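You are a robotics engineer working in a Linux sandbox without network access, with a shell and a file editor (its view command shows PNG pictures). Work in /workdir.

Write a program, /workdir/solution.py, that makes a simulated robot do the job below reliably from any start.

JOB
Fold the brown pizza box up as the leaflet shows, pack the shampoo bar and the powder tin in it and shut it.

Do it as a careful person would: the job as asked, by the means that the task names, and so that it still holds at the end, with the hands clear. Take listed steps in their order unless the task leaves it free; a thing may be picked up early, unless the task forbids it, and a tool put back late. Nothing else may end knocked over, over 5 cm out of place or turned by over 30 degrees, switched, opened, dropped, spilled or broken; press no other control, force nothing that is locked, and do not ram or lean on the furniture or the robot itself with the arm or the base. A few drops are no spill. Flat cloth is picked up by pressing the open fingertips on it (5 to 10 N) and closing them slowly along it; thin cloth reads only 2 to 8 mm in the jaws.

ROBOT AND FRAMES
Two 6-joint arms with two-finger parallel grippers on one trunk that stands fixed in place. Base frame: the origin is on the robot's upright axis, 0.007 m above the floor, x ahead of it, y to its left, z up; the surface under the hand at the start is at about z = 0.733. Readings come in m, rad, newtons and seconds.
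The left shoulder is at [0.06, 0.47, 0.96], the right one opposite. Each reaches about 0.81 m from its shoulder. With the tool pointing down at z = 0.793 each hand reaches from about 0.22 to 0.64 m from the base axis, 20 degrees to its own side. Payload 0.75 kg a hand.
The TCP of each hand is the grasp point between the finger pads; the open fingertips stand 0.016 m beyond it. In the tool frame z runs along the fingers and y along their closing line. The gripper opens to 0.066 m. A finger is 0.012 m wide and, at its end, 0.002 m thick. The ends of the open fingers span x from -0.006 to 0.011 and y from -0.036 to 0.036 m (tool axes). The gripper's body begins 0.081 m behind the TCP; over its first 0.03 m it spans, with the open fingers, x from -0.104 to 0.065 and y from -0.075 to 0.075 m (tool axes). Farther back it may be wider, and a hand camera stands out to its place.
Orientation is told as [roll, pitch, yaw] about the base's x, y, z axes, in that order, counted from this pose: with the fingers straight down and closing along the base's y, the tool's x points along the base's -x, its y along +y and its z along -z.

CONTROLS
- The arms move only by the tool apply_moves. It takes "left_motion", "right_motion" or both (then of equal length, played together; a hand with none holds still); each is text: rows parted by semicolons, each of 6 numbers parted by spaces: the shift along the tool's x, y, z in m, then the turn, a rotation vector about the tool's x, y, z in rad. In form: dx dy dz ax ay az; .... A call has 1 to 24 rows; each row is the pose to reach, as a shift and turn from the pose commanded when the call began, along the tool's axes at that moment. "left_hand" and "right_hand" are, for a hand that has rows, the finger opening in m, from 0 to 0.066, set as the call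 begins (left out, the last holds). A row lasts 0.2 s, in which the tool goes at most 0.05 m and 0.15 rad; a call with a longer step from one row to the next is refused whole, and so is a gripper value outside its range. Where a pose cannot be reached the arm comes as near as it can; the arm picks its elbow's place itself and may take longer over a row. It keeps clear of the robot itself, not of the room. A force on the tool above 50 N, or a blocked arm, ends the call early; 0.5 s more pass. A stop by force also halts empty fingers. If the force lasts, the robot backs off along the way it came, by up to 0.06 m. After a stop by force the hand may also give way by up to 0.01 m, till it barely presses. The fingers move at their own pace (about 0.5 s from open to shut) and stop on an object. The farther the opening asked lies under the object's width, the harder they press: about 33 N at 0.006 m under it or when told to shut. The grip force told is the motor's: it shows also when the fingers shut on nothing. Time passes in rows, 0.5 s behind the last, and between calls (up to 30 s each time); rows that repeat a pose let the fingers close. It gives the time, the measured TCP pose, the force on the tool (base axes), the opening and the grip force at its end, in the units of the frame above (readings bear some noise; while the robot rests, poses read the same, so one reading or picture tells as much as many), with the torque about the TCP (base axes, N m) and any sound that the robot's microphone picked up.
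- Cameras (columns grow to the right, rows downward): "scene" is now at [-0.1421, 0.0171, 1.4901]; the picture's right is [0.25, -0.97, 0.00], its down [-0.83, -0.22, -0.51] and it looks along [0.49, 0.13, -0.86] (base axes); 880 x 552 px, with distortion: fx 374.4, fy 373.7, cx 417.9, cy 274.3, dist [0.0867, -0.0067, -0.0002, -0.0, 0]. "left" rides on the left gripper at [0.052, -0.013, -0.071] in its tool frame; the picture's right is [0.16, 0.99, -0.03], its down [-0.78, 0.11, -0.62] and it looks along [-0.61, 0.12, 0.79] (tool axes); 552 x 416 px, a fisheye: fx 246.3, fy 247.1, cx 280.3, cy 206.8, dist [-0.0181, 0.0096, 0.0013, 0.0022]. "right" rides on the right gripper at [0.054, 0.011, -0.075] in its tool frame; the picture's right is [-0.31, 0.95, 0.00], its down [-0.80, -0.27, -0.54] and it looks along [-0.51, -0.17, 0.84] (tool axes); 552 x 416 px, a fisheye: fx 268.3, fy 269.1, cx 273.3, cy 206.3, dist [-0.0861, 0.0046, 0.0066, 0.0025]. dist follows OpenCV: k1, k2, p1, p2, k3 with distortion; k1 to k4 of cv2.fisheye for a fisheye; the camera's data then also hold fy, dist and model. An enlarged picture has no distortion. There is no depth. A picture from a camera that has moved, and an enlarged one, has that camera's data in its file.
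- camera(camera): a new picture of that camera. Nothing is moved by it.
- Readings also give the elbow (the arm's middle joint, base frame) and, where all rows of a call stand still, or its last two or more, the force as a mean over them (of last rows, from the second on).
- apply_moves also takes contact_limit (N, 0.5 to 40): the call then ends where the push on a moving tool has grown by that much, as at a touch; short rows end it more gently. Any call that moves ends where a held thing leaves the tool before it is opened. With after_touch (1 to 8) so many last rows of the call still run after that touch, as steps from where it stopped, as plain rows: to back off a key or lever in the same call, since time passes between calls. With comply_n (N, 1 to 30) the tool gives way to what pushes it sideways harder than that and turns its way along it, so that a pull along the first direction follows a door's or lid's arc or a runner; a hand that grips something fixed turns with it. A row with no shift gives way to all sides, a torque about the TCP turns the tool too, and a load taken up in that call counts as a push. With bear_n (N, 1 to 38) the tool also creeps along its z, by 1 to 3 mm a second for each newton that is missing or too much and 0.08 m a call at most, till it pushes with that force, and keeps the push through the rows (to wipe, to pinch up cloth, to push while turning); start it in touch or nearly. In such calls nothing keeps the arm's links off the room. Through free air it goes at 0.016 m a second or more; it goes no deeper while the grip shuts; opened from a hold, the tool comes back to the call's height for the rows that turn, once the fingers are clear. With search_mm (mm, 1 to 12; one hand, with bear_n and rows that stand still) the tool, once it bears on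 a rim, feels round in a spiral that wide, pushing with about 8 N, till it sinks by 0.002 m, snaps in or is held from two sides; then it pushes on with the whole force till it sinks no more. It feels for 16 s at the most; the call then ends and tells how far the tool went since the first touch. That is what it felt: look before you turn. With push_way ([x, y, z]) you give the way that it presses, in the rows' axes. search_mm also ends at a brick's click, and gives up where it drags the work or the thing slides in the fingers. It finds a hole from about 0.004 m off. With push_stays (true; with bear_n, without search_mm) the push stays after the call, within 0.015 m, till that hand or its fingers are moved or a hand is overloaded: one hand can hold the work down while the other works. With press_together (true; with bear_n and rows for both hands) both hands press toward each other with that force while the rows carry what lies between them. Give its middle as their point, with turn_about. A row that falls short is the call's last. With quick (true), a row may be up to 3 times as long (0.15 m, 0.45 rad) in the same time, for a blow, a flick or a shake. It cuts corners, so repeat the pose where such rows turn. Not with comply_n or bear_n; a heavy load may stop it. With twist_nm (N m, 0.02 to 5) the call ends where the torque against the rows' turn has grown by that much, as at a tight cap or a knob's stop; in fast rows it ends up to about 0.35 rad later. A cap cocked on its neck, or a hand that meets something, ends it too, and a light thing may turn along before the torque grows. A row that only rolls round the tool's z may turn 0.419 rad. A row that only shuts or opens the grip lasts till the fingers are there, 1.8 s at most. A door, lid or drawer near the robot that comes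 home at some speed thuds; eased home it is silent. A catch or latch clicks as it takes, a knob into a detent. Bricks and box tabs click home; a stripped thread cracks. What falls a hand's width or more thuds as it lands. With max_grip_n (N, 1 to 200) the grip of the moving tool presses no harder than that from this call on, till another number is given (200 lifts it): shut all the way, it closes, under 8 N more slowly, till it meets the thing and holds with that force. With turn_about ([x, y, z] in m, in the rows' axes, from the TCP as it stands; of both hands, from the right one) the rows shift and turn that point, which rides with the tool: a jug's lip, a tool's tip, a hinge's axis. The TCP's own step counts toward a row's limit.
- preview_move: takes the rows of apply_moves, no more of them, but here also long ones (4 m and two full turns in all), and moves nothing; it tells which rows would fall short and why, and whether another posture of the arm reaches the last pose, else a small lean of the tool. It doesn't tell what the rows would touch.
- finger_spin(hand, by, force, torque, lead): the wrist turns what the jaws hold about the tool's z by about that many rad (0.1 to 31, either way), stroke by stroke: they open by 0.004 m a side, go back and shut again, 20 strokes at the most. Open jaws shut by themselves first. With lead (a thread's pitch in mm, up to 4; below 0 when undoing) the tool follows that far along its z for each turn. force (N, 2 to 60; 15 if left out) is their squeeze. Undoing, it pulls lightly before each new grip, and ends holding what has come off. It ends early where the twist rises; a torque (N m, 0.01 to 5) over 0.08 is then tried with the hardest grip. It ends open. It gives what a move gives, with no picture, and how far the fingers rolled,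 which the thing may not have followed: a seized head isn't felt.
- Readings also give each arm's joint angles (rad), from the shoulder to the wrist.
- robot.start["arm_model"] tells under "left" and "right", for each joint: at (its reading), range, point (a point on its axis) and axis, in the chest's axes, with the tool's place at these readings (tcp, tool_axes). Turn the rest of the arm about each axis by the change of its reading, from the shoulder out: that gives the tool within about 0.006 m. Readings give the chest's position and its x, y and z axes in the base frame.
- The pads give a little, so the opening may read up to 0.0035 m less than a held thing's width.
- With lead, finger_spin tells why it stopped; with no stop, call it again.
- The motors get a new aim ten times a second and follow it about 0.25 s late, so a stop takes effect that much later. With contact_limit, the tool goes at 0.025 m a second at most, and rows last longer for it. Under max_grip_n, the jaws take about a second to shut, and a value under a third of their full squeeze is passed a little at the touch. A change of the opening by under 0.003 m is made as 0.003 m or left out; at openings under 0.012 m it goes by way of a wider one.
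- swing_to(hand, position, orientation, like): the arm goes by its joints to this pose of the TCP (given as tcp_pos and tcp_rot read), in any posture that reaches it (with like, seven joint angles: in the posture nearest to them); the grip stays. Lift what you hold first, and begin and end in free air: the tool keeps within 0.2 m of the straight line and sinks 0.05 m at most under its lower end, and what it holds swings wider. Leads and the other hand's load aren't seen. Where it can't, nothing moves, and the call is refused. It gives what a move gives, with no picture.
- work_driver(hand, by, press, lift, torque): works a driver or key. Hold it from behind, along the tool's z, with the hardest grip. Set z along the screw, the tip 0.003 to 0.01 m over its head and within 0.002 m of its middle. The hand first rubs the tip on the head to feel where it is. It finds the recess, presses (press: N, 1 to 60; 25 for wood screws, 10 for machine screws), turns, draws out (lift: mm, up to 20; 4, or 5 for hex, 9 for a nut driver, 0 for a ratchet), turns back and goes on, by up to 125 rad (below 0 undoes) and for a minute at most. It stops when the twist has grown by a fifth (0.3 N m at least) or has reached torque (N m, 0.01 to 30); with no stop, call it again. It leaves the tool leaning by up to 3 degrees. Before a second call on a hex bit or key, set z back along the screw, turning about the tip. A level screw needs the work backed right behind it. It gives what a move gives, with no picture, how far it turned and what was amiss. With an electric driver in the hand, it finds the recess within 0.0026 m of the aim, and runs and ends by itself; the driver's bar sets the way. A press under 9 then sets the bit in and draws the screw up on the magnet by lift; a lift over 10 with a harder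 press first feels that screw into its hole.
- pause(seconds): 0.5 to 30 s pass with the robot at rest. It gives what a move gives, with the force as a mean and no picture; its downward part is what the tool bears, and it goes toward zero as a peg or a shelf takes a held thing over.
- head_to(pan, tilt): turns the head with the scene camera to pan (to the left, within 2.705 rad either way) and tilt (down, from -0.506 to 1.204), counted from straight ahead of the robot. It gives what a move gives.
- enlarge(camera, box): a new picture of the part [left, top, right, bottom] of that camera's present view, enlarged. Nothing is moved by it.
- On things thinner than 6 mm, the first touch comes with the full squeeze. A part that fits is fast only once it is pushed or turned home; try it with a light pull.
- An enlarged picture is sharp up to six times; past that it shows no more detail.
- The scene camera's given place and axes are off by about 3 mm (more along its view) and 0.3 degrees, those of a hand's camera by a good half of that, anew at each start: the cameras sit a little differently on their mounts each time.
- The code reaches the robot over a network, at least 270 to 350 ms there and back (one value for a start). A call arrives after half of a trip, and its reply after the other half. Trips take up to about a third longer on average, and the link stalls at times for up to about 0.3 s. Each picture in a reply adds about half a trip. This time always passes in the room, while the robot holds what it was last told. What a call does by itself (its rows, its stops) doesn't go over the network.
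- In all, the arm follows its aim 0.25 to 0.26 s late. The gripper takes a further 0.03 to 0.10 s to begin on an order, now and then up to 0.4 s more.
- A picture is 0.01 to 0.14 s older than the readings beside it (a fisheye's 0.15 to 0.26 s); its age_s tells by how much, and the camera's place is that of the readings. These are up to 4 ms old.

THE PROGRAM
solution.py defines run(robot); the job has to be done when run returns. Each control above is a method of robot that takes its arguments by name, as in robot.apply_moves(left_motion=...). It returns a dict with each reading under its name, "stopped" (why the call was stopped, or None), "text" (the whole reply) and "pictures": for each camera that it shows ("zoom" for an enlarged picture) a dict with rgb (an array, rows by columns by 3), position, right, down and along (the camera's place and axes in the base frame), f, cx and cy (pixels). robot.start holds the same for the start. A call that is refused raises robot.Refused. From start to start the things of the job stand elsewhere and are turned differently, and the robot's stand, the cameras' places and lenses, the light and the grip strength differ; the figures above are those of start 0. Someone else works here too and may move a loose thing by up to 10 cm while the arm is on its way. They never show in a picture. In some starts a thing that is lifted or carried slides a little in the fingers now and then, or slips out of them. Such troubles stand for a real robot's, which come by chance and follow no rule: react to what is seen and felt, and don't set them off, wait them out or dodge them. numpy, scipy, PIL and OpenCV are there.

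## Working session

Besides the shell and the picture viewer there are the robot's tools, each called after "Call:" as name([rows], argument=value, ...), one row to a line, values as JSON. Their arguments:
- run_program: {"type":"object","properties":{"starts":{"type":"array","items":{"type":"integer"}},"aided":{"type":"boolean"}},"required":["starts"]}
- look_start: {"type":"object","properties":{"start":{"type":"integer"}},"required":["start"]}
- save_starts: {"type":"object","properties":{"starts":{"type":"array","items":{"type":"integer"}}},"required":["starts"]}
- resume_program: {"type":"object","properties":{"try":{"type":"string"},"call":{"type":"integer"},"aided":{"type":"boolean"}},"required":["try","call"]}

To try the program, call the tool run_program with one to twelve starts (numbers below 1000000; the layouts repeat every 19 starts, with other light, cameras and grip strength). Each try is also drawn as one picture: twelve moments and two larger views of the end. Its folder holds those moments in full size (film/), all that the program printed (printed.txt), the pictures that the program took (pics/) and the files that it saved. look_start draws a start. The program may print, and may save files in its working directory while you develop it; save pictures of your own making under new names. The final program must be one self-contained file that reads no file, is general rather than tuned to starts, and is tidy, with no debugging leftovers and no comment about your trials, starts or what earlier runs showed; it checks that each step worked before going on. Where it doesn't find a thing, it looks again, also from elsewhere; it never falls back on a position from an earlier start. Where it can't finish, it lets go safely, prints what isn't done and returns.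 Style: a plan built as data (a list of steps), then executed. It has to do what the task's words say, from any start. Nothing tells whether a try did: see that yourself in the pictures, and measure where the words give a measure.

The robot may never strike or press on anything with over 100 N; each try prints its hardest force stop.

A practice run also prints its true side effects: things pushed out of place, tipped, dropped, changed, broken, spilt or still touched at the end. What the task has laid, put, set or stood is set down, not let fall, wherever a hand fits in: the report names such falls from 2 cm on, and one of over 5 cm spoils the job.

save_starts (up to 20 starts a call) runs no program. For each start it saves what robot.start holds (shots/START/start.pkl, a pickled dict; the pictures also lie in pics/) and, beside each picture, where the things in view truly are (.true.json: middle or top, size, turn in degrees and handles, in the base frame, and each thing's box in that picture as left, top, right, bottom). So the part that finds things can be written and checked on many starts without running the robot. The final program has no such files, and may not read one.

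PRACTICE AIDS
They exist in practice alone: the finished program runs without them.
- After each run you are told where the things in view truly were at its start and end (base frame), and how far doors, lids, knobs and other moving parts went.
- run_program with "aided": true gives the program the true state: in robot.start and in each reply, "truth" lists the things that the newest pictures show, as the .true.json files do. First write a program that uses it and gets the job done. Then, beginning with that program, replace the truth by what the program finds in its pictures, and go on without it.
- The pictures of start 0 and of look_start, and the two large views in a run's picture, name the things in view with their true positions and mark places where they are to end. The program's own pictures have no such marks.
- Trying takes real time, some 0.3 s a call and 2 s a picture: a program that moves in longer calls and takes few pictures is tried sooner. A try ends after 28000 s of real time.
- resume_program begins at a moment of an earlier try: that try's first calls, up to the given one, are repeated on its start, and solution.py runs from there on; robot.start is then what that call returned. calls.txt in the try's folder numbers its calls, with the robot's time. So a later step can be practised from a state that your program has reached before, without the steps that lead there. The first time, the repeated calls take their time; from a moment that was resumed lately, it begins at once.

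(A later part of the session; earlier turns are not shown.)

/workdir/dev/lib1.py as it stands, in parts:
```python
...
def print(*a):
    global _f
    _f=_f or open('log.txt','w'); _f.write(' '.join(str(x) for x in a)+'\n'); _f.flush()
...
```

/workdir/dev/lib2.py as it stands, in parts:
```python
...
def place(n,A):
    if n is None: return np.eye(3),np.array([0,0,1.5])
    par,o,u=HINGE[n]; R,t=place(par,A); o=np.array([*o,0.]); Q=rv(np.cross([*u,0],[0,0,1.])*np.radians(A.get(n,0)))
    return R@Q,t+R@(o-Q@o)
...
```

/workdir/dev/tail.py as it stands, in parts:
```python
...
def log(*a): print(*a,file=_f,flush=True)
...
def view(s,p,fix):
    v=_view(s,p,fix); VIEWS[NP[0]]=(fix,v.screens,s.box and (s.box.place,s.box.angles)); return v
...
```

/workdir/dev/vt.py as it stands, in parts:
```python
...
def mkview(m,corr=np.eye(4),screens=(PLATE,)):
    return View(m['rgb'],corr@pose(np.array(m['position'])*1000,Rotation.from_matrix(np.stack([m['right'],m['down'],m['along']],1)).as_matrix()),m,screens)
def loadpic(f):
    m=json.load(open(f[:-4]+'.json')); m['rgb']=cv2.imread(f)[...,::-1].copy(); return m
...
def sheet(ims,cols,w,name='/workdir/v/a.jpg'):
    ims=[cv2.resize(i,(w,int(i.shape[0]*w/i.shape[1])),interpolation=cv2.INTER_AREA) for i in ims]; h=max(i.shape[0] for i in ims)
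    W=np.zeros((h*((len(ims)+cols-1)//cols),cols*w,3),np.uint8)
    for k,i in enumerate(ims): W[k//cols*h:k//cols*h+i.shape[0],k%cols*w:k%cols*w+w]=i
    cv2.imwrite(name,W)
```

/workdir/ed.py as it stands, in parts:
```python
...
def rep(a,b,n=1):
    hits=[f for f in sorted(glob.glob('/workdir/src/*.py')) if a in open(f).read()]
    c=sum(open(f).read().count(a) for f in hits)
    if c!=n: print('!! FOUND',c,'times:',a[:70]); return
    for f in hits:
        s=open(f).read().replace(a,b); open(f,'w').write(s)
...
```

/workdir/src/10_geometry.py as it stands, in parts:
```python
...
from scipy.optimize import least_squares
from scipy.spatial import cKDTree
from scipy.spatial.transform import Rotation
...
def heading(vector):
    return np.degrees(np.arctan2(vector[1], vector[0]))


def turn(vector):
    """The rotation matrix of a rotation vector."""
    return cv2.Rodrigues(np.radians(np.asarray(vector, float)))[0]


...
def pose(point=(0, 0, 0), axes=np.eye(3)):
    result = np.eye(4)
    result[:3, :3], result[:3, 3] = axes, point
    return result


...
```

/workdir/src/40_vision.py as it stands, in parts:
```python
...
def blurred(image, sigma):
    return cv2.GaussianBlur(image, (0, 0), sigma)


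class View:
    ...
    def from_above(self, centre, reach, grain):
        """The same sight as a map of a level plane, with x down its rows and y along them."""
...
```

```bash
cd /workdir && cat dev/tail.py mk.py ed.py lg.sh dry.sh dev/lk.py dev/rl.py
```

```text
# ---- development tail
import pickle,time,sys,traceback
np.set_printoptions(precision=1,suppress=True,linewidth=200)
_f=open('log.txt','w')
def log(*a): print(*a,file=_f,flush=True)
TR={}; VIEWS={}; NP=[0]; NC=[0]; STATES={}; JOB=[None]; FRESH=set()
NAMES={'far side':'left side','near side':'right side','far front ear':'left front ear','near front ear':'right front ear','far back ear':'left back ear','near back ear':'right back ear','front wall':'front wall','roll':'inner wall','back wall':'back wall','lid':'lid','far wing':'left lid wing','near wing':'right lid wing','flap':'lid flap'}
SHORT=dict(zip(NAMES,'fs ns ffe nfe fbe nbe fw roll bw lid fwi nwi flap'.split()))
def note(r):
    if r.get('truth'): FRESH.clear()
    for t in r.get('truth') or []:
        n=t['name'].replace('brown pizza ','').replace('box ',''); TR[n]=t; FRESH.add(n)
def tang(k):
    g=lambda n:TR.get(n,{}).get('now',0) or 0
    return (g('wall top')+g('inner wall'))/2 if k=='roll' else g(NAMES[k])
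def tbox():
    if 'box' not in TR: return ''
    return f"{np.array(TR['box']['centre'])*1000} {TR['box'].get('yaw')}"
def angs(): return ' '.join(f"{SHORT[k]}={tang(k):.0f}" for k in NAMES if abs(tang(k))>=1)
LAST={}
_call=Link.call
def call(s,c,**k):
    r=_call(s,c,**k); NP[0]+=len(r.get('pictures') or {}); NC[0]+=1; note(r)
    if c=='apply_moves' and JOB[0] and JOB[0].box is not None:
        job=JOB[0]; f=sys._getframe(1); st=[]
        while f and f.f_code.co_name!='perform':
            if f.f_code.co_name not in('send','play','move'): st.append(f'{f.f_code.co_name}:{f.f_lineno-f.f_code.co_firstlineno}')
            f=f.f_back
        out=f" m{NC[0]} {'/'.join(st[::-1][:2])}"
        for a in job.arms:
            if a.name+'_motion' in k:
                out+=f" {a.name[0]} {carry(inverse(job.box.place),a.tip[:3,3])} e{job.box.place[:3,:3].T@(a.tip[:3,3]-a.aim[:3,3])} r{job.box.place[:3,:3].T@turn_of(a.tip[:3,:3]@a.aim[:3,:3].T)} w{a.opening:.1f} F{np.round(a.told('contact_force')).astype(int)}"
        ch={n:tang(n) for n in NAMES if abs(tang(n)-LAST.get(n,0))>1.5}; LAST.update(ch)
        out+=' '+' '.join(f'{SHORT[n]}={v:.0f}' for n,v in ch.items())
        if 'box' in TR:
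            c=np.r_[np.array(TR['box']['centre'])*1000,TR['box'].get('yaw') or 0]
            if abs(c-LAST.get('box',0)).max()>1.5: LAST['box']=c; out+=f' box{c}'
        if r.get('heard'): out+=f" HEARD {r['heard']}"
        if r.get('stopped'): out+=' STOP '+r['stopped'][:90]
        log(' '.join(out.split()).replace('[ ','[').replace('. ',' ').replace('.]',']'))
    return r
Link.call=call
_view=Job.view
def view(s,p,fix):
    v=_view(s,p,fix); VIEWS[NP[0]]=(fix,v.screens,s.box and (s.box.place,s.box.angles)); return v
Job.view=view
_look=Job.look
def look(s,ranges=None,*a,**k):
    t=time.process_time(); b=_look(s,ranges,*a,**k); VIEWS[NP[0]]+=((b.place,b.angles),ranges,{n:tang(n) for n in NAMES},dict(TR.get('box',{})))
    e=np.r_[carry(b.place,(0,2,0))[:2]-np.array(TR['box']['centre'][:2])*1000,(heading(b.place[:,0])-(TR['box'].get('yaw') or 0))%360-180] if 'box' in TR else b.place[:3,3]
    log(f'L{NC[0]} pic{NP[0]} err{e}',' '.join(f'{SHORT[n]} {b.angles[n]:.0f}/{tang(n):.0f}' for n in ranges or {}),f'like {LIKE[0]:.2f} cpu{time.process_time()-t:.1f}'); return b
Job.look=look
LIKE=[0]; _like=likeness
def likeness(b,v): LIKE[0]=_like(b,v); return LIKE[0]
def freeze(job):
    d={k:v for k,v in job.__dict__.items() if k not in('link','arms','left','right','head_poses','overview','box')}
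    d=pickle.dumps(({k:({n:tuple(g) for n,g in v.items()} if k in('goods','packed') else v) for k,v in d.items()},job.box and (job.box.place,job.box.angles),[{k:v for k,v in a.__dict__.items() if k!='link'} for a in job.arms],
       {k:v for k,v in job.link.reply.items() if k not in('pictures','truth','text')},job.link.clicks,NC[0],TR)); return d
def thaw(robot,blob):
    d,box,arms,reply,clicks,NC[0],tr=pickle.loads(blob); TR.update(tr)
    for k,v in reply.items(): robot.start.setdefault(k,v)
    job=Job(robot); job.__dict__.update({k:({n:Good(*g) for n,g in v.items()} if k in('goods','packed') else v) for k,v in d.items()}); job.box=Box(*box); job.link.clicks=clicks
    for a,s in zip(job.arms,arms): a.__dict__.update(s)
    job.survey(); return job
def run(robot):
    note(robot.start); job=JOB[0]=thaw(robot,STATE) if STATE else Job(robot)
    names=[s.name for s in PLAN]; first=names.index(FIRST) if FIRST else 0
    try:
        for step in PLAN[first:]:
            STATES[step.name]=freeze(job); pickle.dump(STATES,open('state.pkl','wb'))
            log(f"S{NC[0]} t{job.link.reply['time_s']:.0f} {step.name} | {tbox()} {angs()}")
            if UNTIL and step.name.startswith(UNTIL): break
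            if not perform(job,step): print('FAILED',step.name); let_go(job); break
        if 'extra' in globals(): extra(job)
    except Exception: print(traceback.format_exc()[-900:])
    log(f"S{NC[0]} t{job.link.reply['time_s']:.0f} end | {tbox()} {angs()} cpu {time.process_time():.0f}")
    pickle.dump(VIEWS,open('views.pkl','wb'))
# python mk.py [until=..] [try=045_start4 first=..] [extra=file]
import sys,glob,pickle
A=dict(a.split('=',1) for a in sys.argv[1:]); s=''.join(open(f).read() for f in sorted(glob.glob('/workdir/src/*.py'))); st=first=None
if 'final' not in A:
    if 'try' in A:
        S=pickle.load(open(f"/workdir/runs/{A['try']}/state.pkl",'rb')); first=[k for k in S if k.startswith(A['first'])][0]; st=S[first]; print('resume at call',pickle.loads(st)[5]); first=A.get('as',first)
    s+=open('/workdir/dev/tail.py').read()+(open(A['extra']).read() if 'extra' in A else '')+f"\nUNTIL={A.get('until')!r}\nFIRST={first!r}\nSTATE={st!r}\n"
open('/workdir/solution.py','w').write(s); compile(s,'s','exec')
import glob
def rep(a,b,n=1):
    hits=[f for f in sorted(glob.glob('/workdir/src/*.py')) if a in open(f).read()]
    c=sum(open(f).read().count(a) for f in hits)
    if c!=n: print('!! FOUND',c,'times:',a[:70]); return
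    for f in hits:
        s=open(f).read().replace(a,b); open(f,'w').write(s)
def fn(name,text):
    import re
    for f in sorted(glob.glob('/workdir/src/*.py')):
        s=open(f).read(); m=re.search(r'^( *)(def|class) '+name+r'\b.*\n((\1 +.*)?\n)*',s,re.M)
        if m:
            body=m[0].rstrip('\n'); end=m.start()+len(body)
            open(f,'w').write(s[:m.start()]+text.strip('\n')+s[end:] if text else s[:m.start()]+s[m.end():]); return
    print('!! no',name)
# lg.sh run from-pattern [n] : log lines without free-air moves
sed -n "/^S.*$2/,\$p" runs/$1/log.txt | grep -v "/hop:4\|/park:\|/travel:" | head -${3:-40} | sed 's/ like /~/; s/ cpu[0-9.]*$//; s/^\(m[0-9]*\) [a-z_]*:/\1 :/' | cut -c1-${4:-135}
python dev/dry2.py "(390,-185,3),(350,-185,3),(370,-175,3),(372,-100,3)" "(378,-320,-15),(340,-315,-4),(365,-215,-4),(370,-215,-7),(646,-350,-21)" "(405,-185,20),(385,-160,18),(385,-160,15),(380,-100,12)"
# python dev/lk.py run cols width pic... : pictures with the fitted box drawn in (suffix t: true angles, c: clutter)
exec(open('/workdir/dev/vt.py').read())
def allviews(run): return pickle.load(open(f'/workdir/runs/{run}/views.pkl','rb'))
def getview(run,n):
    A=allviews(run); V=A[n]; f=sorted(glob.glob(f'/workdir/runs/{run}/pics/*.png'),key=lambda g:int(g.split('/')[-1].split('_')[0]))[n-1-max(A)]
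    return mkview(loadpic(f),V[0],V[1]),V
if __name__=='__main__':
    ims=[]
    for n in sys.argv[4:]:
        run=sys.argv[1]
        if ':' in n: s,n=n.split(':'); run=run.split('_')[0]+'_start'+s
        v,V=getview(run,int(n.strip('tc'))); b=Box(*(V[3] if len(V)>3 else V[2]))
        if 't' in n: b=b.folded(V[5])
        ims.append(draw(b,v,1,f'{run} {n} {likeness(b,v):.2f}'))
        if 'c' in n:
            class J: box=b; close_up=lambda s,*a,**k:v
            c=clutter(J())
            for u in v.project(np.c_[c,np.full(len(c),b.place[2,3])]): cv2.circle(ims[-1],tuple(np.int32(u)),1,(0,0,255),-1)
    sheet(ims,int(sys.argv[2]),int(sys.argv[3]))
# python dev/rl.py run... : redo the looks with ranges; print those that are off
exec(open('/workdir/dev/lk.py').read().split("if __name__")[0])
def redo(a):
    run,n=a; v,V=getview(run,n)
    class J(Job):
        def __init__(s): s.box=Box(*V[2]); s.calibrated=True
        def box_view(s): return v
        def seek(s,*a): raise Trouble()
    try: b=J().look(V[4])
    except Trouble: return f'{run} {n} lost'
    bad=[f'{k} {b.angles[k]:.0f}/{V[5][k]:.0f}' for k in V[4] if abs(b.angles[k]-V[5][k])>TOL]
    if bad or likeness(b,v)<.8: return f"{run} {n} {' '.join(bad)} ~{likeness(b,v):.2f}"
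TOL=float(sys.argv[1])
from multiprocessing import Pool
jobs=[(r.split('/')[-1],n) for r in sys.argv[2:] for n,V in allviews(r.split('/')[-1]).items() if len(V)>4 and V[4]]
out=[o for o in Pool(8).map(redo,jobs) if o]; print(len(jobs),'looks;','; '.join(out).replace('_start','_'))
```

```bash
cd /workdir && ls runs | tail -12; grep "^S" runs/050_start2/log.txt | cut -c1-170; cat runs/050_start2/printed.txt; cat dev/vt.py | head -40; cat dev/e23.py | head -80
```

```text
043_start0
043_start1
043_start8
044_start1
044_start4
045_start4
046_start2
046_start4
047_start2
048_start2
049_start2
050_start2
S161 t332 square the box up | [ 351. -174.  741.] 171.0 fs=72
S174 t354 crease the far side | [ 393. -185.  741.] -177.0 fs=72
S206 t403 raise the near side | [ 376. -188.  741.] -176.0 fs=78 nbe=1
S244 t477 crease the near side | [ 386. -178.  741.] -178.0 fs=77 ns=70
S276 t525 slide the box nearer | [ 405. -165.  741.] -178.0 fs=77 ns=79
S289 t548 fold the far front ear in | [ 386. -144.  741.] -167.0 fs=78 ns=79
S310 t594 fold the far back ear in | [ 380. -147.  741.] -169.0 fs=77 ns=79 ffe=80
S323 t622 fold the near front ear in | [ 380. -147.  741.] -169.0 fs=78 ns=79 ffe=80 fbe=81
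S350 t679 fold the near back ear in | [ 381. -148.  741.] -169.0 fs=78 ns=79 ffe=80 nfe=80 fbe=81
S364 t713 curl the front edge | [ 381. -148.  741.] -169.0 fs=78 ns=80 ffe=80 nfe=80 fbe=81 nbe=80
S409 t799 end | [ 382. -162.  741.] -167.0 fs=78 ns=79 ffe=80 nfe=80 fbe=80 nbe=80 roll=2 cpu 16
Trying to crease the far side: the check did not pass.
Trying to crease the near side: the check did not pass.
Trying to curl the front edge: the box is not to be made out.
Trying to curl the front edge: the check did not pass.
Trying to curl the front edge: the check did not pass.
FAILED curl the front edge
import glob,json,pickle,time,sys
exec(''.join(open(f).read() for f in sorted(glob.glob('/workdir/src/*.py'))))
np.set_printoptions(precision=2,suppress=True,linewidth=200)
def mkview(m,corr=np.eye(4),screens=(PLATE,)):
    return View(m['rgb'],corr@pose(np.array(m['position'])*1000,Rotation.from_matrix(np.stack([m['right'],m['down'],m['along']],1)).as_matrix()),m,screens)
def loadpic(f):
    m=json.load(open(f[:-4]+'.json')); m['rgb']=cv2.imread(f)[...,::-1].copy(); return m
def draw(box,view,k=1,text=''):
    im=cv2.resize(np.uint8(np.clip(view.rgb[...,::-1],0,255)),None,fx=k,fy=k); e=visible_edges(box,view); a,_=agreement(box,view)
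    for p,g in zip(e.pixels,a): cv2.circle(im,tuple(np.int32(((p+.5)*k-.5)*8)),12,(255,0,0) if g>.5 else (0,0,255),-1,cv2.LINE_AA,3)
    cv2.putText(im,text,(4,18),0,.6,(0,255,0),2); return im
def sheet(ims,cols,w,name='/workdir/v/a.jpg'):
    ims=[cv2.resize(i,(w,int(i.shape[0]*w/i.shape[1])),interpolation=cv2.INTER_AREA) for i in ims]; h=max(i.shape[0] for i in ims)
    W=np.zeros((h*((len(ims)+cols-1)//cols),cols*w,3),np.uint8)
    for k,i in enumerate(ims): W[k//cols*h:k//cols*h+i.shape[0],k%cols*w:k%cols*w+w]=i
    cv2.imwrite(name,W)
def run(robot):
    b=begin(robot); P=b.P; h='right'; l='left'; b.setbox(); K=ALL[9:]
    b.cmd[h]=b.pose(h); swing(b,h,P(30,-330,200),tool(0,-50,-90))
    b.mv(l,b.aim[l][0]+[-.02,.05,0],F=(0,0,0),step=.008); b.mv(l,grip=.04,n=3); b.mv(l,b.aim[l][0]+[0,0,.06]); b.setbox()
    for c,az,xy in(((.433,.139),73,(32,-18)),((.422,.228),90,(-30,14))):
        p=np.array([*c,.755]); swing(b,l,p+[0,0,.07],lean(az,25),grip=.066); b.mv(l,p,step=.015); b.mv(l,grip=0,max_grip_n=15,n=6); b.mv(l,p+[0,0,.07]); b.st(l,'got')
        b.mv(l,P(*xy,80),lean(90,25)); b.mv(l,P(*xy,10),step=.015); b.mv(l,F=(0,0,-2),n=2); b.mv(l,grip=.058,max_grip_n=200,n=3); b.st(l,'put'); b.mv(l,P(*xy,80)); b.setbox()
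    at=lambda z:(P(-81.5,35,z),b.B@tool(0,35,-90))
    swing(b,l,*at(75),grip=.03); b.mv(l,*at(32)); b.mv(l,grip=0,F=(0,0,-6),n=4); b.st(l,'held',K); b.setbox()
    b.zoom(b.sc,P(0,-50,50),120)
    def lidf(t):
        bw=min(t,88); R,o=place('lid',{'back wall':bw,'lid':t-bw}); return b.B@R,P(*o)
    def fork(t,w,tau):
        R,o=lidf(t); g=np.interp(t,[0,60,118,150],[70,70,22,-10]); Q=lidf(max(t,60))[0]
        y=np.array([np.cos(np.radians(tau)),0,np.sin(np.radians(tau))]); a=np.cos(np.radians(g))*np.array([y[2],0,-y[0]])+[0,-np.sin(np.radians(g)),0]
        return o+R@[0,-.2677,0]+Q@(np.array([45,32,-1.5-5.5*np.sin(np.radians(g))])+y*w/2)/1000,Q@frame(-a,y)
    p,R=fork(20,50,0); swing(b,h,p+[0,-.04,.05],R,grip=.05); b.mv(h,p+[0,-.04,0]); b.mv(h,p)
    for t0,t1 in((20,60),(60,90),(90,118)):
        b.play({h:[fork(t,50,np.interp(t,[60,118],[0,12])) for t in np.linspace(t0,t1,12)]}); b.st(h,t1,K)
    b.zoom(b.sc,P(0,-50,80),120)
    b.mv(l,grip=.03,F=(0,0,0),n=3); b.mv(l,*at(70)); b.st(l,'off',K); b.setbox()
    def wing(t,w):
        R,o=lidf(t); w=np.radians(w); return o+R@np.array([-77-22*np.cos(w)-3,-215,22*np.sin(w)])/1000,lean(150,45)
    p,R=wing(118,60); b.mv(l,P(-130,35,90),grip=0.); swing(b,l,p+[-.03,0,0],R); b.mv(l,p+[-.006,0,0],n=3); b.st(l,'near',K)
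    b.play({l:[wing(118,50+50*x) for x in np.linspace(0,1,10)],h:[fork(118,50-12*x,12+26*x) for x in np.linspace(0,1,10)]},{h:.038},{l:b.B@[2,0,0],h:b.B@[-2,0,0]}); b.st(l,'squeeze',K); b.st(h)
    b.zoom(b.sc,P(0,-30,80),100)
    for t0,t1 in((118,128),(128,138),(138,152)):
        T=np.linspace(t0,t1,6); b.play({l:[wing(t,100) for t in T],h:[fork(t,38,38) for t in T]}); b.st(l,t1,K)
    b.zoom(b.sc,P(0,0,60),100)
    b.mv(l,b.aim[l][0]+[-.04,0,.01],F=(0,0,0)); b.st(l,'off',K)
```

```bash
cd /workdir && ls runs/044_start4/pics | tail -4; ls runs/044_start1/pics | tail -4; ls shots/0 shots/0/pics; python - <<'E'
import json,glob
f=sorted(glob.glob('shots/0/pics/*scene*.true.json'))[0]
for t in json.load(open(f)) if isinstance(json.load(open(f)),list) else json.load(open(f))['things']:
    if 'box' not in t['name'] or t['name']=='brown pizza box': print(t)
E
```

```text
069_zoom.json
069_zoom.png
070_zoom.json
070_zoom.png
071_zoom.json
071_zoom.png
072_zoom.json
072_zoom.png
shots/0:
pics
start.pkl

shots/0/pics:
000_left.json
000_left.png
000_left.true.json
000_right.json
000_right.png
000_right.true.json
000_scene.json
000_scene.png
000_scene.true.json
{'name': 'brown pizza box', 'centre': [0.433, -0.114, 0.735], 'size': [0.163, 0.153, 0.003], 'yaw': 138.0, 'tilt': 0, 'foot_top_z': [0.733, 0.736], 'box': [484, 209, 580, 285]}
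{'name': 'shampoo bar', 'centre': [0.553, 0.135, 0.748], 'size': [0.067, 0.044, 0.021], 'yaw': -179.0, 'tilt': 0, 'foot_top_z': [0.737, 0.758], 'box': [431, 174, 451, 200]}
{'name': 'powder tin', 'centre': [0.465, 0.15, 0.747], 'size': [0.058, 0.058, 0.02], 'yaw': 108.0, 'tilt': 0, 'foot_top_z': [0.737, 0.757], 'box': [417, 200, 440, 222]}
{'name': 'goods tray', 'centre': [0.517, 0.164, 0.739], 'size': [0.118, 0.183, 0.012], 'yaw': 79.0, 'tilt': 0, 'foot_top_z': [0.733, 0.745], 'box': [393, 167, 461, 230]}
```

```bash
cd /workdir && python - <<'E'
import json,glob,numpy as np
for s in range(38):
    f=sorted(glob.glob(f'shots/{s}/pics/*scene*.true.json'))[0]
    T=json.load(open(f)); T=T if isinstance(T,list) else T['things']
    D={t['name']:t for t in T}
    o=f'{s:2d}'
    for n in ('shampoo bar','powder tin','goods tray'):
        t=D.get(n)
        if t: o+=f" | {np.int32(np.array(t['centre'][:2])*1000)} {np.int32(np.array(t['size'])*1000)} y{t['yaw']:.0f} t{t['tilt']}"
        else: o+=' | -'
    print(o)
E
python - <<'E'
import cv2,numpy as np
a=cv2.imread('/workdir/runs/044_start4/pics/070_zoom.png'); b=cv2.imread('/workdir/runs/044_start1/pics/072_zoom.png')
cv2.imwrite('/workdir/v/a.jpg',cv2.resize(np.hstack([a,b]),None,fx=.7,fy=.7,interpolation=cv2.INTER_AREA))
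E
```

```text
 0 | [553 135] [67 44 21] y-179 t0 | [465 150] [58 58 20] y108 t0 | [517 164] [118 183  12] y79 t0
 1 | [501 -33] [78 52 19] y137 t0 | [408 -48] [56 56 19] y92 t0 | -
 2 | [423 240] [75 50 22] y81 t0 | [528 192] [59 59 19] y-56 t0 | -
 3 | [469  29] [67 45 19] y-21 t0 | [381  -8] [59 59 19] y-105 t0 | -
 4 | [433 139] [77 52 20] y73 t0 | [422 228] [52 52 20] y35 t0 | [444 186] [118 192  11] y0 t0
 5 | [477 174] [77 51 19] y-84 t0 | [567 211] [56 56 19] y-62 t0 | -
 6 | [306 166] [72 48 19] y76 t0 | [290 252] [53 53 19] y-161 t0 | [312 216] [108 193  13] y10 t0
 7 | [417 140] [76 51 19] y120 t0 | [512 115] [59 59 19] y125 t0 | [464 139] [110 203  12] y-92 t0
 8 | [397 113] [70 46 19] y-121 t0 | [334 134] [52 52 20] y-135 t0 | [376 123] [110 181  12] y89 t0
 9 | [356 249] [78 52 20] y20 t0 | [446 269] [56 56 20] y40 t0 | [402 263] [109 181  13] y-69 t0
10 | [378 162] [75 50 19] y-104 t0 | [457 185] [51 51 20] y168 t0 | [414 156] [120 190  13] y-82 t0
11 | [338 121] [76 51 20] y-148 t0 | [410 182] [53 53 21] y169 t0 | [375 136] [122 193  11] y-56 t0
12 | [451  83] [71 47 19] y-129 t0 | [372  98] [55 55 22] y11 t0 | [410  85] [111 204  12] y104 t0
13 | [375 154] [71 47 21] y-99 t0 | [428 234] [55 55 19] y-122 t0 | [401 205] [118 191  11] y-6 t0
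14 | [340 171] [75 50 21] y-86 t0 | [467 171] [55 55 21] y-63 t0 | [406 175] [122 202  12] y-96 t0
15 | [458 240] [71 47 19] y7 t0 | [378 234] [51 51 21] y151 t0 | [425 244] [122 200  11] y74 t0
16 | [327 215] [68 45 18] y-5 t0 | [401 265] [55 55 20] y77 t0 | [349 238] [116 183  12] y-66 t0
17 | [377  70] [68 46 21] y-54 t0 | [473  60] [56 56 19] y175 t0 | [421  56] [108 204  11] y-95 t0
18 | [298 353] [69 46 21] y-17 t0 | [415 307] [59 59 21] y126 t0 | [350 326] [107 209  13] y-100 t0
19 | [553 135] [67 44 21] y-179 t0 | [465 150] [58 58 20] y108 t0 | [517 164] [118 183  12] y79 t0
20 | [501 -33] [78 52 19] y137 t0 | [408 -48] [56 56 19] y92 t0 | [459 -36] [109 183  11] y95 t0
21 | [423 240] [75 50 22] y81 t0 | [528 192] [59 59 19] y-56 t0 | [478 224] [119 197  11] y-106 t0
22 | [469  29] [67 45 19] y-21 t0 | [381  -8] [59 59 19] y-105 t0 | [431  26] [106 202  11] y106 t0
23 | [433 139] [77 52 20] y73 t0 | [422 228] [52 52 20] y35 t0 | [444 186] [118 192  11] y0 t0
24 | [477 174] [77 51 19] y-84 t0 | [567 211] [56 56 19] y-62 t0 | [511 192] [118 202  13] y-87 t0
25 | [306 166] [72 48 19] y76 t0 | [290 252] [53 53 19] y-161 t0 | [312 216] [108 193  13] y10 t0
26 | [417 140] [76 51 19] y120 t0 | [512 115] [59 59 19] y125 t0 | -
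27 | [397 113] [70 46 19] y-121 t0 | [334 134] [52 52 20] y-135 t0 | [376 123] [110 181  12] y89 t0
28 | [356 249] [78 52 20] y20 t0 | [446 269] [56 56 20] y40 t0 | [402 263] [109 181  13] y-69 t0
29 | [378 162] [75 50 19] y-104 t0 | [457 185] [51 51 20] y168 t0 | [414 156] [120 190  13] y-82 t0
30 | [338 121] [76 51 20] y-148 t0 | [410 182] [53 53 21] y169 t0 | [375 136] [122 193  11] y-56 t0
31 | [451  83] [71 47 19] y-129 t0 | [372  98] [55 55 22] y11 t0 | [410  85] [111 204  12] y104 t0
32 | [375 154] [71 47 21] y-99 t0 | [428 234] [55 55 19] y-122 t0 | [401 205] [118 191  11] y-6 t0
33 | [340 171] [75 50 21] y-86 t0 | [467 171] [55 55 21] y-63 t0 | [406 175] [122 202  12] y-96 t0
34 | [458 240] [71 47 19] y7 t0 | [378 234] [51 51 21] y151 t0 | -
35 | [327 215] [68 45 18] y-5 t0 | [401 265] [55 55 20] y77 t0 | [349 238] [116 183  12] y-66 t0
36 | [377  70] [68 46 21] y-54 t0 | [473  60] [56 56 19] y175 t0 | [421  56] [108 204  11] y-95 t0
37 | [299 353] [69 46 21] y-17 t0 | [415 307] [59 59 21] y126 t0 | [350 326] [107 209  13] y-100 t0
```

View /workdir/v/a.jpg

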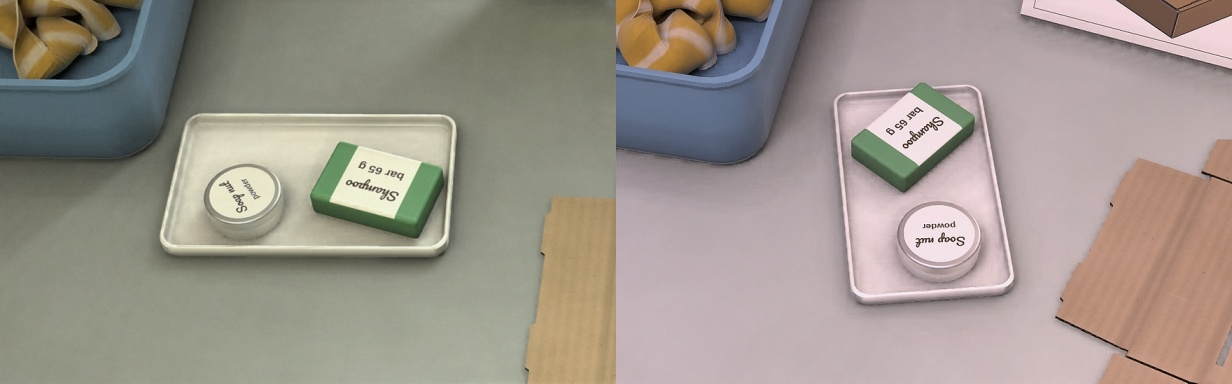

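```bash
cd /workdir && cat > /tmp/m.py <<'E'
exec(open('/workdir/dev/vt.py').read())
ims=[]
for s in range(19,38):
    v=mkview(loadpic(f'/workdir/shots/{s}/pics/000_scene.png'))
    m=v.from_above(np.array([480,200,760.]),(280,420),2.5).rgb
    im=np.uint8(np.clip(m[::-1,::-1,::-1]*150/np.median(m),0,255)).copy(); cv2.putText(im,str(s-19),(4,18),0,.6,(0,255,0),2); ims.append(im)
sheet(ims,5,320)
E
python /tmp/m.py
```

```text
(no output)
```

View /workdir/v/a.jpg

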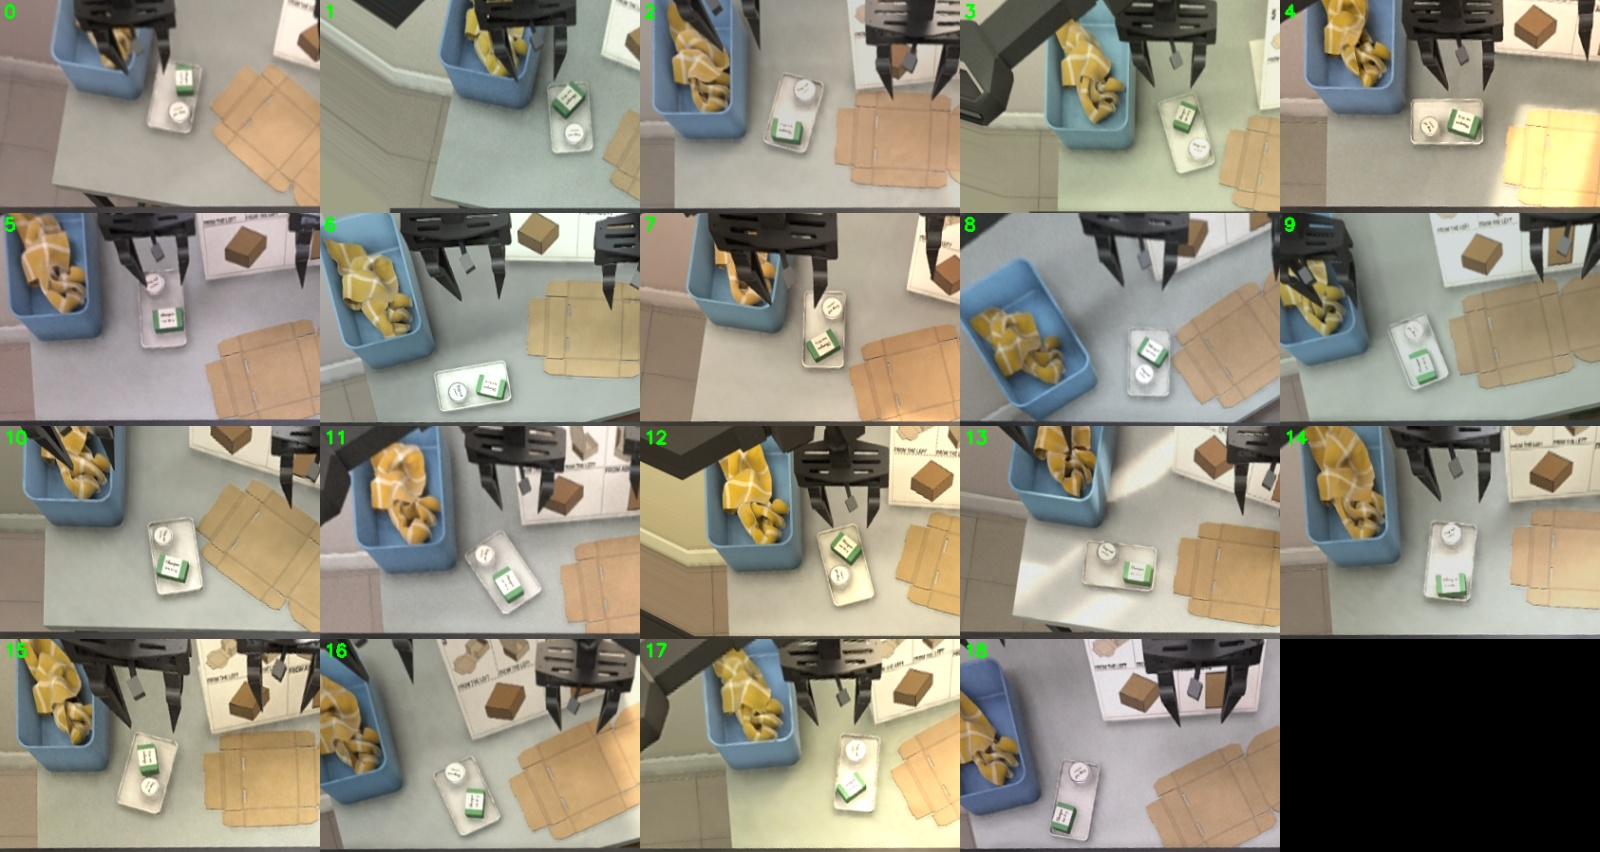

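```bash
cd /workdir && cat > src/45_goods_vision.py <<'E'
# ---------------------------------------------------------------------------- seeing the goods
# The finders search a map of the bench that reaches so far (x, y) around a point on the table.

Good = namedtuple('Good', 'place size')
GOODS_TOP, TRAY_RIM = 24, 12
TRAY_SIZES = ((174, 212), (100, 124))


def map_of(view, middle, reach, height, grain=1):
    """The logarithm of the colours on a level above the table."""
    return np.log(view.from_above(middle + height * Z, reach, grain).rgb + 15)


def find_bar(view, middle, reach):
    """The bar lies where both its top and its bottom fall within the green silhouette."""
    silhouettes = []
    for height in (GOODS_TOP, 6):
        red, green, blue = cv2.split(blurred(map_of(view, middle, reach, height), 1))
        tint = green - np.maximum(red, blue)
        plain, strongest = np.percentile(tint, 75), blurred(tint, 3)
        cells = np.argwhere(tint > max(0.1, (plain + strongest.max()) / 2))
        peak = np.unravel_index(strongest.argmax(), tint.shape)
        cells = cells[np.linalg.norm(cells - peak, axis=1) < 105]
        if len(cells) < 300:
            return None
        silhouettes.append(cv2.convexHull(np.float32(cells - reach)))
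    area, footprint = cv2.intersectConvexConvex(*silhouettes)
    if area < 2000:
        return None
    centre, (length, width), angle = cv2.minAreaRect(footprint)
    if length < width:
        length, width, angle = width, length, angle + 90
    if 56 < length < 88 and 36 < width < 61:
        return Good(pose(middle + (*centre, 0), turn(angle * Z)), np.array([length, width]))
    return None


def find_tin(view, middle, reach):
    """The tin is the most perfect circle of about its size."""
    along_x, along_y = np.gradient(blurred(map_of(view, middle, reach, GOODS_TOP).mean(axis=2), 0.7))
    slope = along_x + 1j * along_y
    trend = slope ** 2 / (np.abs(slope) ** 2 + 0.012 ** 2)
    spokes = np.add.outer(np.arange(-32, 33), 1j * np.arange(-32, 33))
    trials = []
    for radius in np.arange(19, 31):
        ring = np.clip(1.3 - np.abs(np.abs(spokes) - radius), 0, 1)
        stencil = ring * np.exp(-2j * np.angle(spokes)) / ring.sum()
        _, roundness, _, (y, x) = cv2.minMaxLoc(fftconvolve(trend, stencil, mode='same').real)
        trials.append((roundness, x - reach[0], y - reach[1], 0))
    roundness, *offset = max(trials)
    find_tin.q = roundness
    return Good(pose(middle + offset), np.array([59, 59])) if roundness > 0.5 else None


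def outlines(view, middle, reach, height, grain):
    """Points at which sharp edges show, as if they were all at one height."""
    light = map_of(view, middle, reach, height, grain).mean(axis=2)
    sharp = np.abs(blurred(light, 0.8) - blurred(light, 1.8)) > 0.02
    _, labels, stats, _ = cv2.connectedComponentsWithStats(
        cv2.morphologyEx(np.uint8(sharp), cv2.MORPH_CLOSE, np.ones((3, 3))))
    cells = np.argwhere(sharp & (stats[labels, cv2.CC_STAT_AREA] > 150))
    return middle + np.c_[cells * grain - reach, np.full(len(cells), height)]


def find_tray(points, middle):
    """The rectangle of a tray's size around a place that takes in most of the outline points."""
    trials, marks = [], np.arange(-180, 181, 2)
    gaps = marks - marks[:, None]
    for angle in range(0, 180, 2):
        local = (points - middle) @ turn(angle * Z)
        pairs = []
        for axis, (least, most) in enumerate(TRAY_SIZES):
            across = local[np.abs(local[:, 1 - axis]) < 60, axis]
            counts = np.sqrt(np.sum(np.abs(across - marks[:, None]) < 3, axis=1))
            fits = (least <= gaps) & (gaps <= most) & (marks > 20) & (marks[:, None] < -20)
            _, count, _, ends = cv2.minMaxLoc((counts + counts[:, None]) * fits)
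            pairs.append((count, marks[list(ends)].mean(), np.ptp(marks[list(ends)])))
        counts, centre, size = np.transpose(pairs)
        trials.append((counts.sum(), Good(pose(middle, turn(angle * Z)) @ pose((*centre, 0)), size)))
    return max(trials, key=lambda trial: trial[0])[1]


E
python - <<'E'
from ed import *
rep("from scipy.spatial import cKDTree","from scipy.signal import fftconvolve\nfrom scipy.spatial import cKDTree")
E
cat > dev/gt.py <<'E'
exec(open('/workdir/dev/vt.py').read())
def truth(s):
    T=json.load(open(f'/workdir/shots/{s}/pics/000_scene.true.json')); T=T if isinstance(T,list) else T['things']; return {t['name']:t for t in T}
def test(v,D,mid,reach,tag):
    o=tag
    for n,f in(('shampoo bar',find_bar),('powder tin',find_tin)):
        g=f(v,mid,reach); t=D[n]
        o+=' | -' if g is None else f" | {np.round(g.place[:2,3]-np.array(t['centre'][:2])*1000).astype(int)}"+(f" {(heading(g.place[:,0])-t['yaw']+90)%180-90:.0f} {np.round(g.size-np.array(t['size'][:2])*1000).astype(int)}" if f is find_bar else '')
    o+=f' q{find_tin.q:.2f}'
    if 'goods tray' in D:
        t=D['goods tray']; m=np.r_[np.array(D['powder tin']['centre'][:2])*1000,mid[2]]; g=find_tray(outlines(v,m,(180,180),12,1.5),m)
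        o+=f" | {np.round(g.place[:2,3]-np.array(t['centre'][:2])*1000).astype(int)} {(heading(g.place[:,0])-t['yaw'])%180-90:.0f} {np.round(g.size-np.array(t['size'][1::-1])*1000).astype(int)}"
    print(' '.join(o.split()))
if __name__=='__main__':
  for s in range(19,38):
    D=truth(s); test(mkview(loadpic(f'/workdir/shots/{s}/pics/000_scene.png')),D,np.array([440,100,D['powder tin']['foot_top_z'][0]*1000-4]),(220,330),str(s))
  for s,f in((4,'044_start4/pics/070_zoom.png'),(1,'044_start1/pics/072_zoom.png')):
    D=truth(s); t=time.time(); test(mkview(loadpic('/workdir/runs/'+f)),D,np.r_[np.array(D['powder tin']['centre'][:2])*1000,D['powder tin']['foot_top_z'][0]*1000-4],(150,150),f); print(time.time()-t)
E
python dev/gt.py
```

```text
19 | [6 1] -1 [-4 -5] | [6 1] q0.90 | [1 4] 1 [-9 0]
20 | [-6 -1] 0 [-5 -5] | [-5 0] q0.94 | [-12 -2] -1 [-3 1]
21 | [-5 -4] -0 [-4 -4] | [-7 -6] q0.90 | [-10 -5] 0 [-7 -5]
22 | [-9 0] -1 [-5 -5] | [-8 -1] q0.80 | [-11 0] -2 [-6 -2]
23 | [-1 -2] -1 [-3 -5] | [ 0 -3] q0.89 | [ 1 -7] 2 [-8 0]
24 | [4 5] 0 [-1 -6] | [5 2] q0.73 | [92 11] 3 [ 4 -2]
25 | [-3 5] -0 [-3 -3] | [-3 5] q0.96 | [-3 4] 0 [-3 6]
26 | [-1 1] 0 [-2 -6] | [1 0] q0.93
27 | [-2 1] -1 [-4 -5] | [0 1] q0.92 | [-33 80] 87 [1 2]
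28 | [ 0 -4] 0 [-7 -2] | [ 0 -3] q0.78 | [-2 -6] 1 [-7 -1]
29 | [4 4] -1 [-3 -4] | [6 5] q0.90 | [4 4] 0 [-6 2]
30 | [0 4] 2 [-4 -4] | [2 4] q0.91 | [-2 2] 0 [-7 2]
31 | [-7 -4] 0 [-5 -3] | [-4 -2] q0.95 | [-11 -4] 0 [0 3]
32 | [4 2] 0 [-2 -3] | [4 2] q0.95 | [-1 1] 0 [-5 0]
33 | [-2 -2] 1 [-1 -2] | [-2 -3] q0.75 | [-2 -9] 2 [-4 -8]
34 | [-5 -5] -1 [-6 -3] | [-2 -4] q0.88
35 | [-3 -3] 1 [-4 -4] | [-1 -3] q0.89 | [-4 -3] 0 [-5 2]
36 | [-2 -5] 1 [-3 -5] | [-4 -7] q0.88 | [-5 -8] 1 [-8 -8]
37 | [-4 0] -0 [-2 -3] | [-2 2] q0.95 | [-6 -1] 0 [-11 -5]
044_start4/pics/070_zoom.png | [12 -1] -1 [-1 -3] | [13 0] q0.98 | [10 -1] -2 [ 0 -4]
0.31638288497924805
044_start1/pics/072_zoom.png | [-5 -1] 0 [-4 -4] | [-4 -1] q0.96
0.09546160697937012
```

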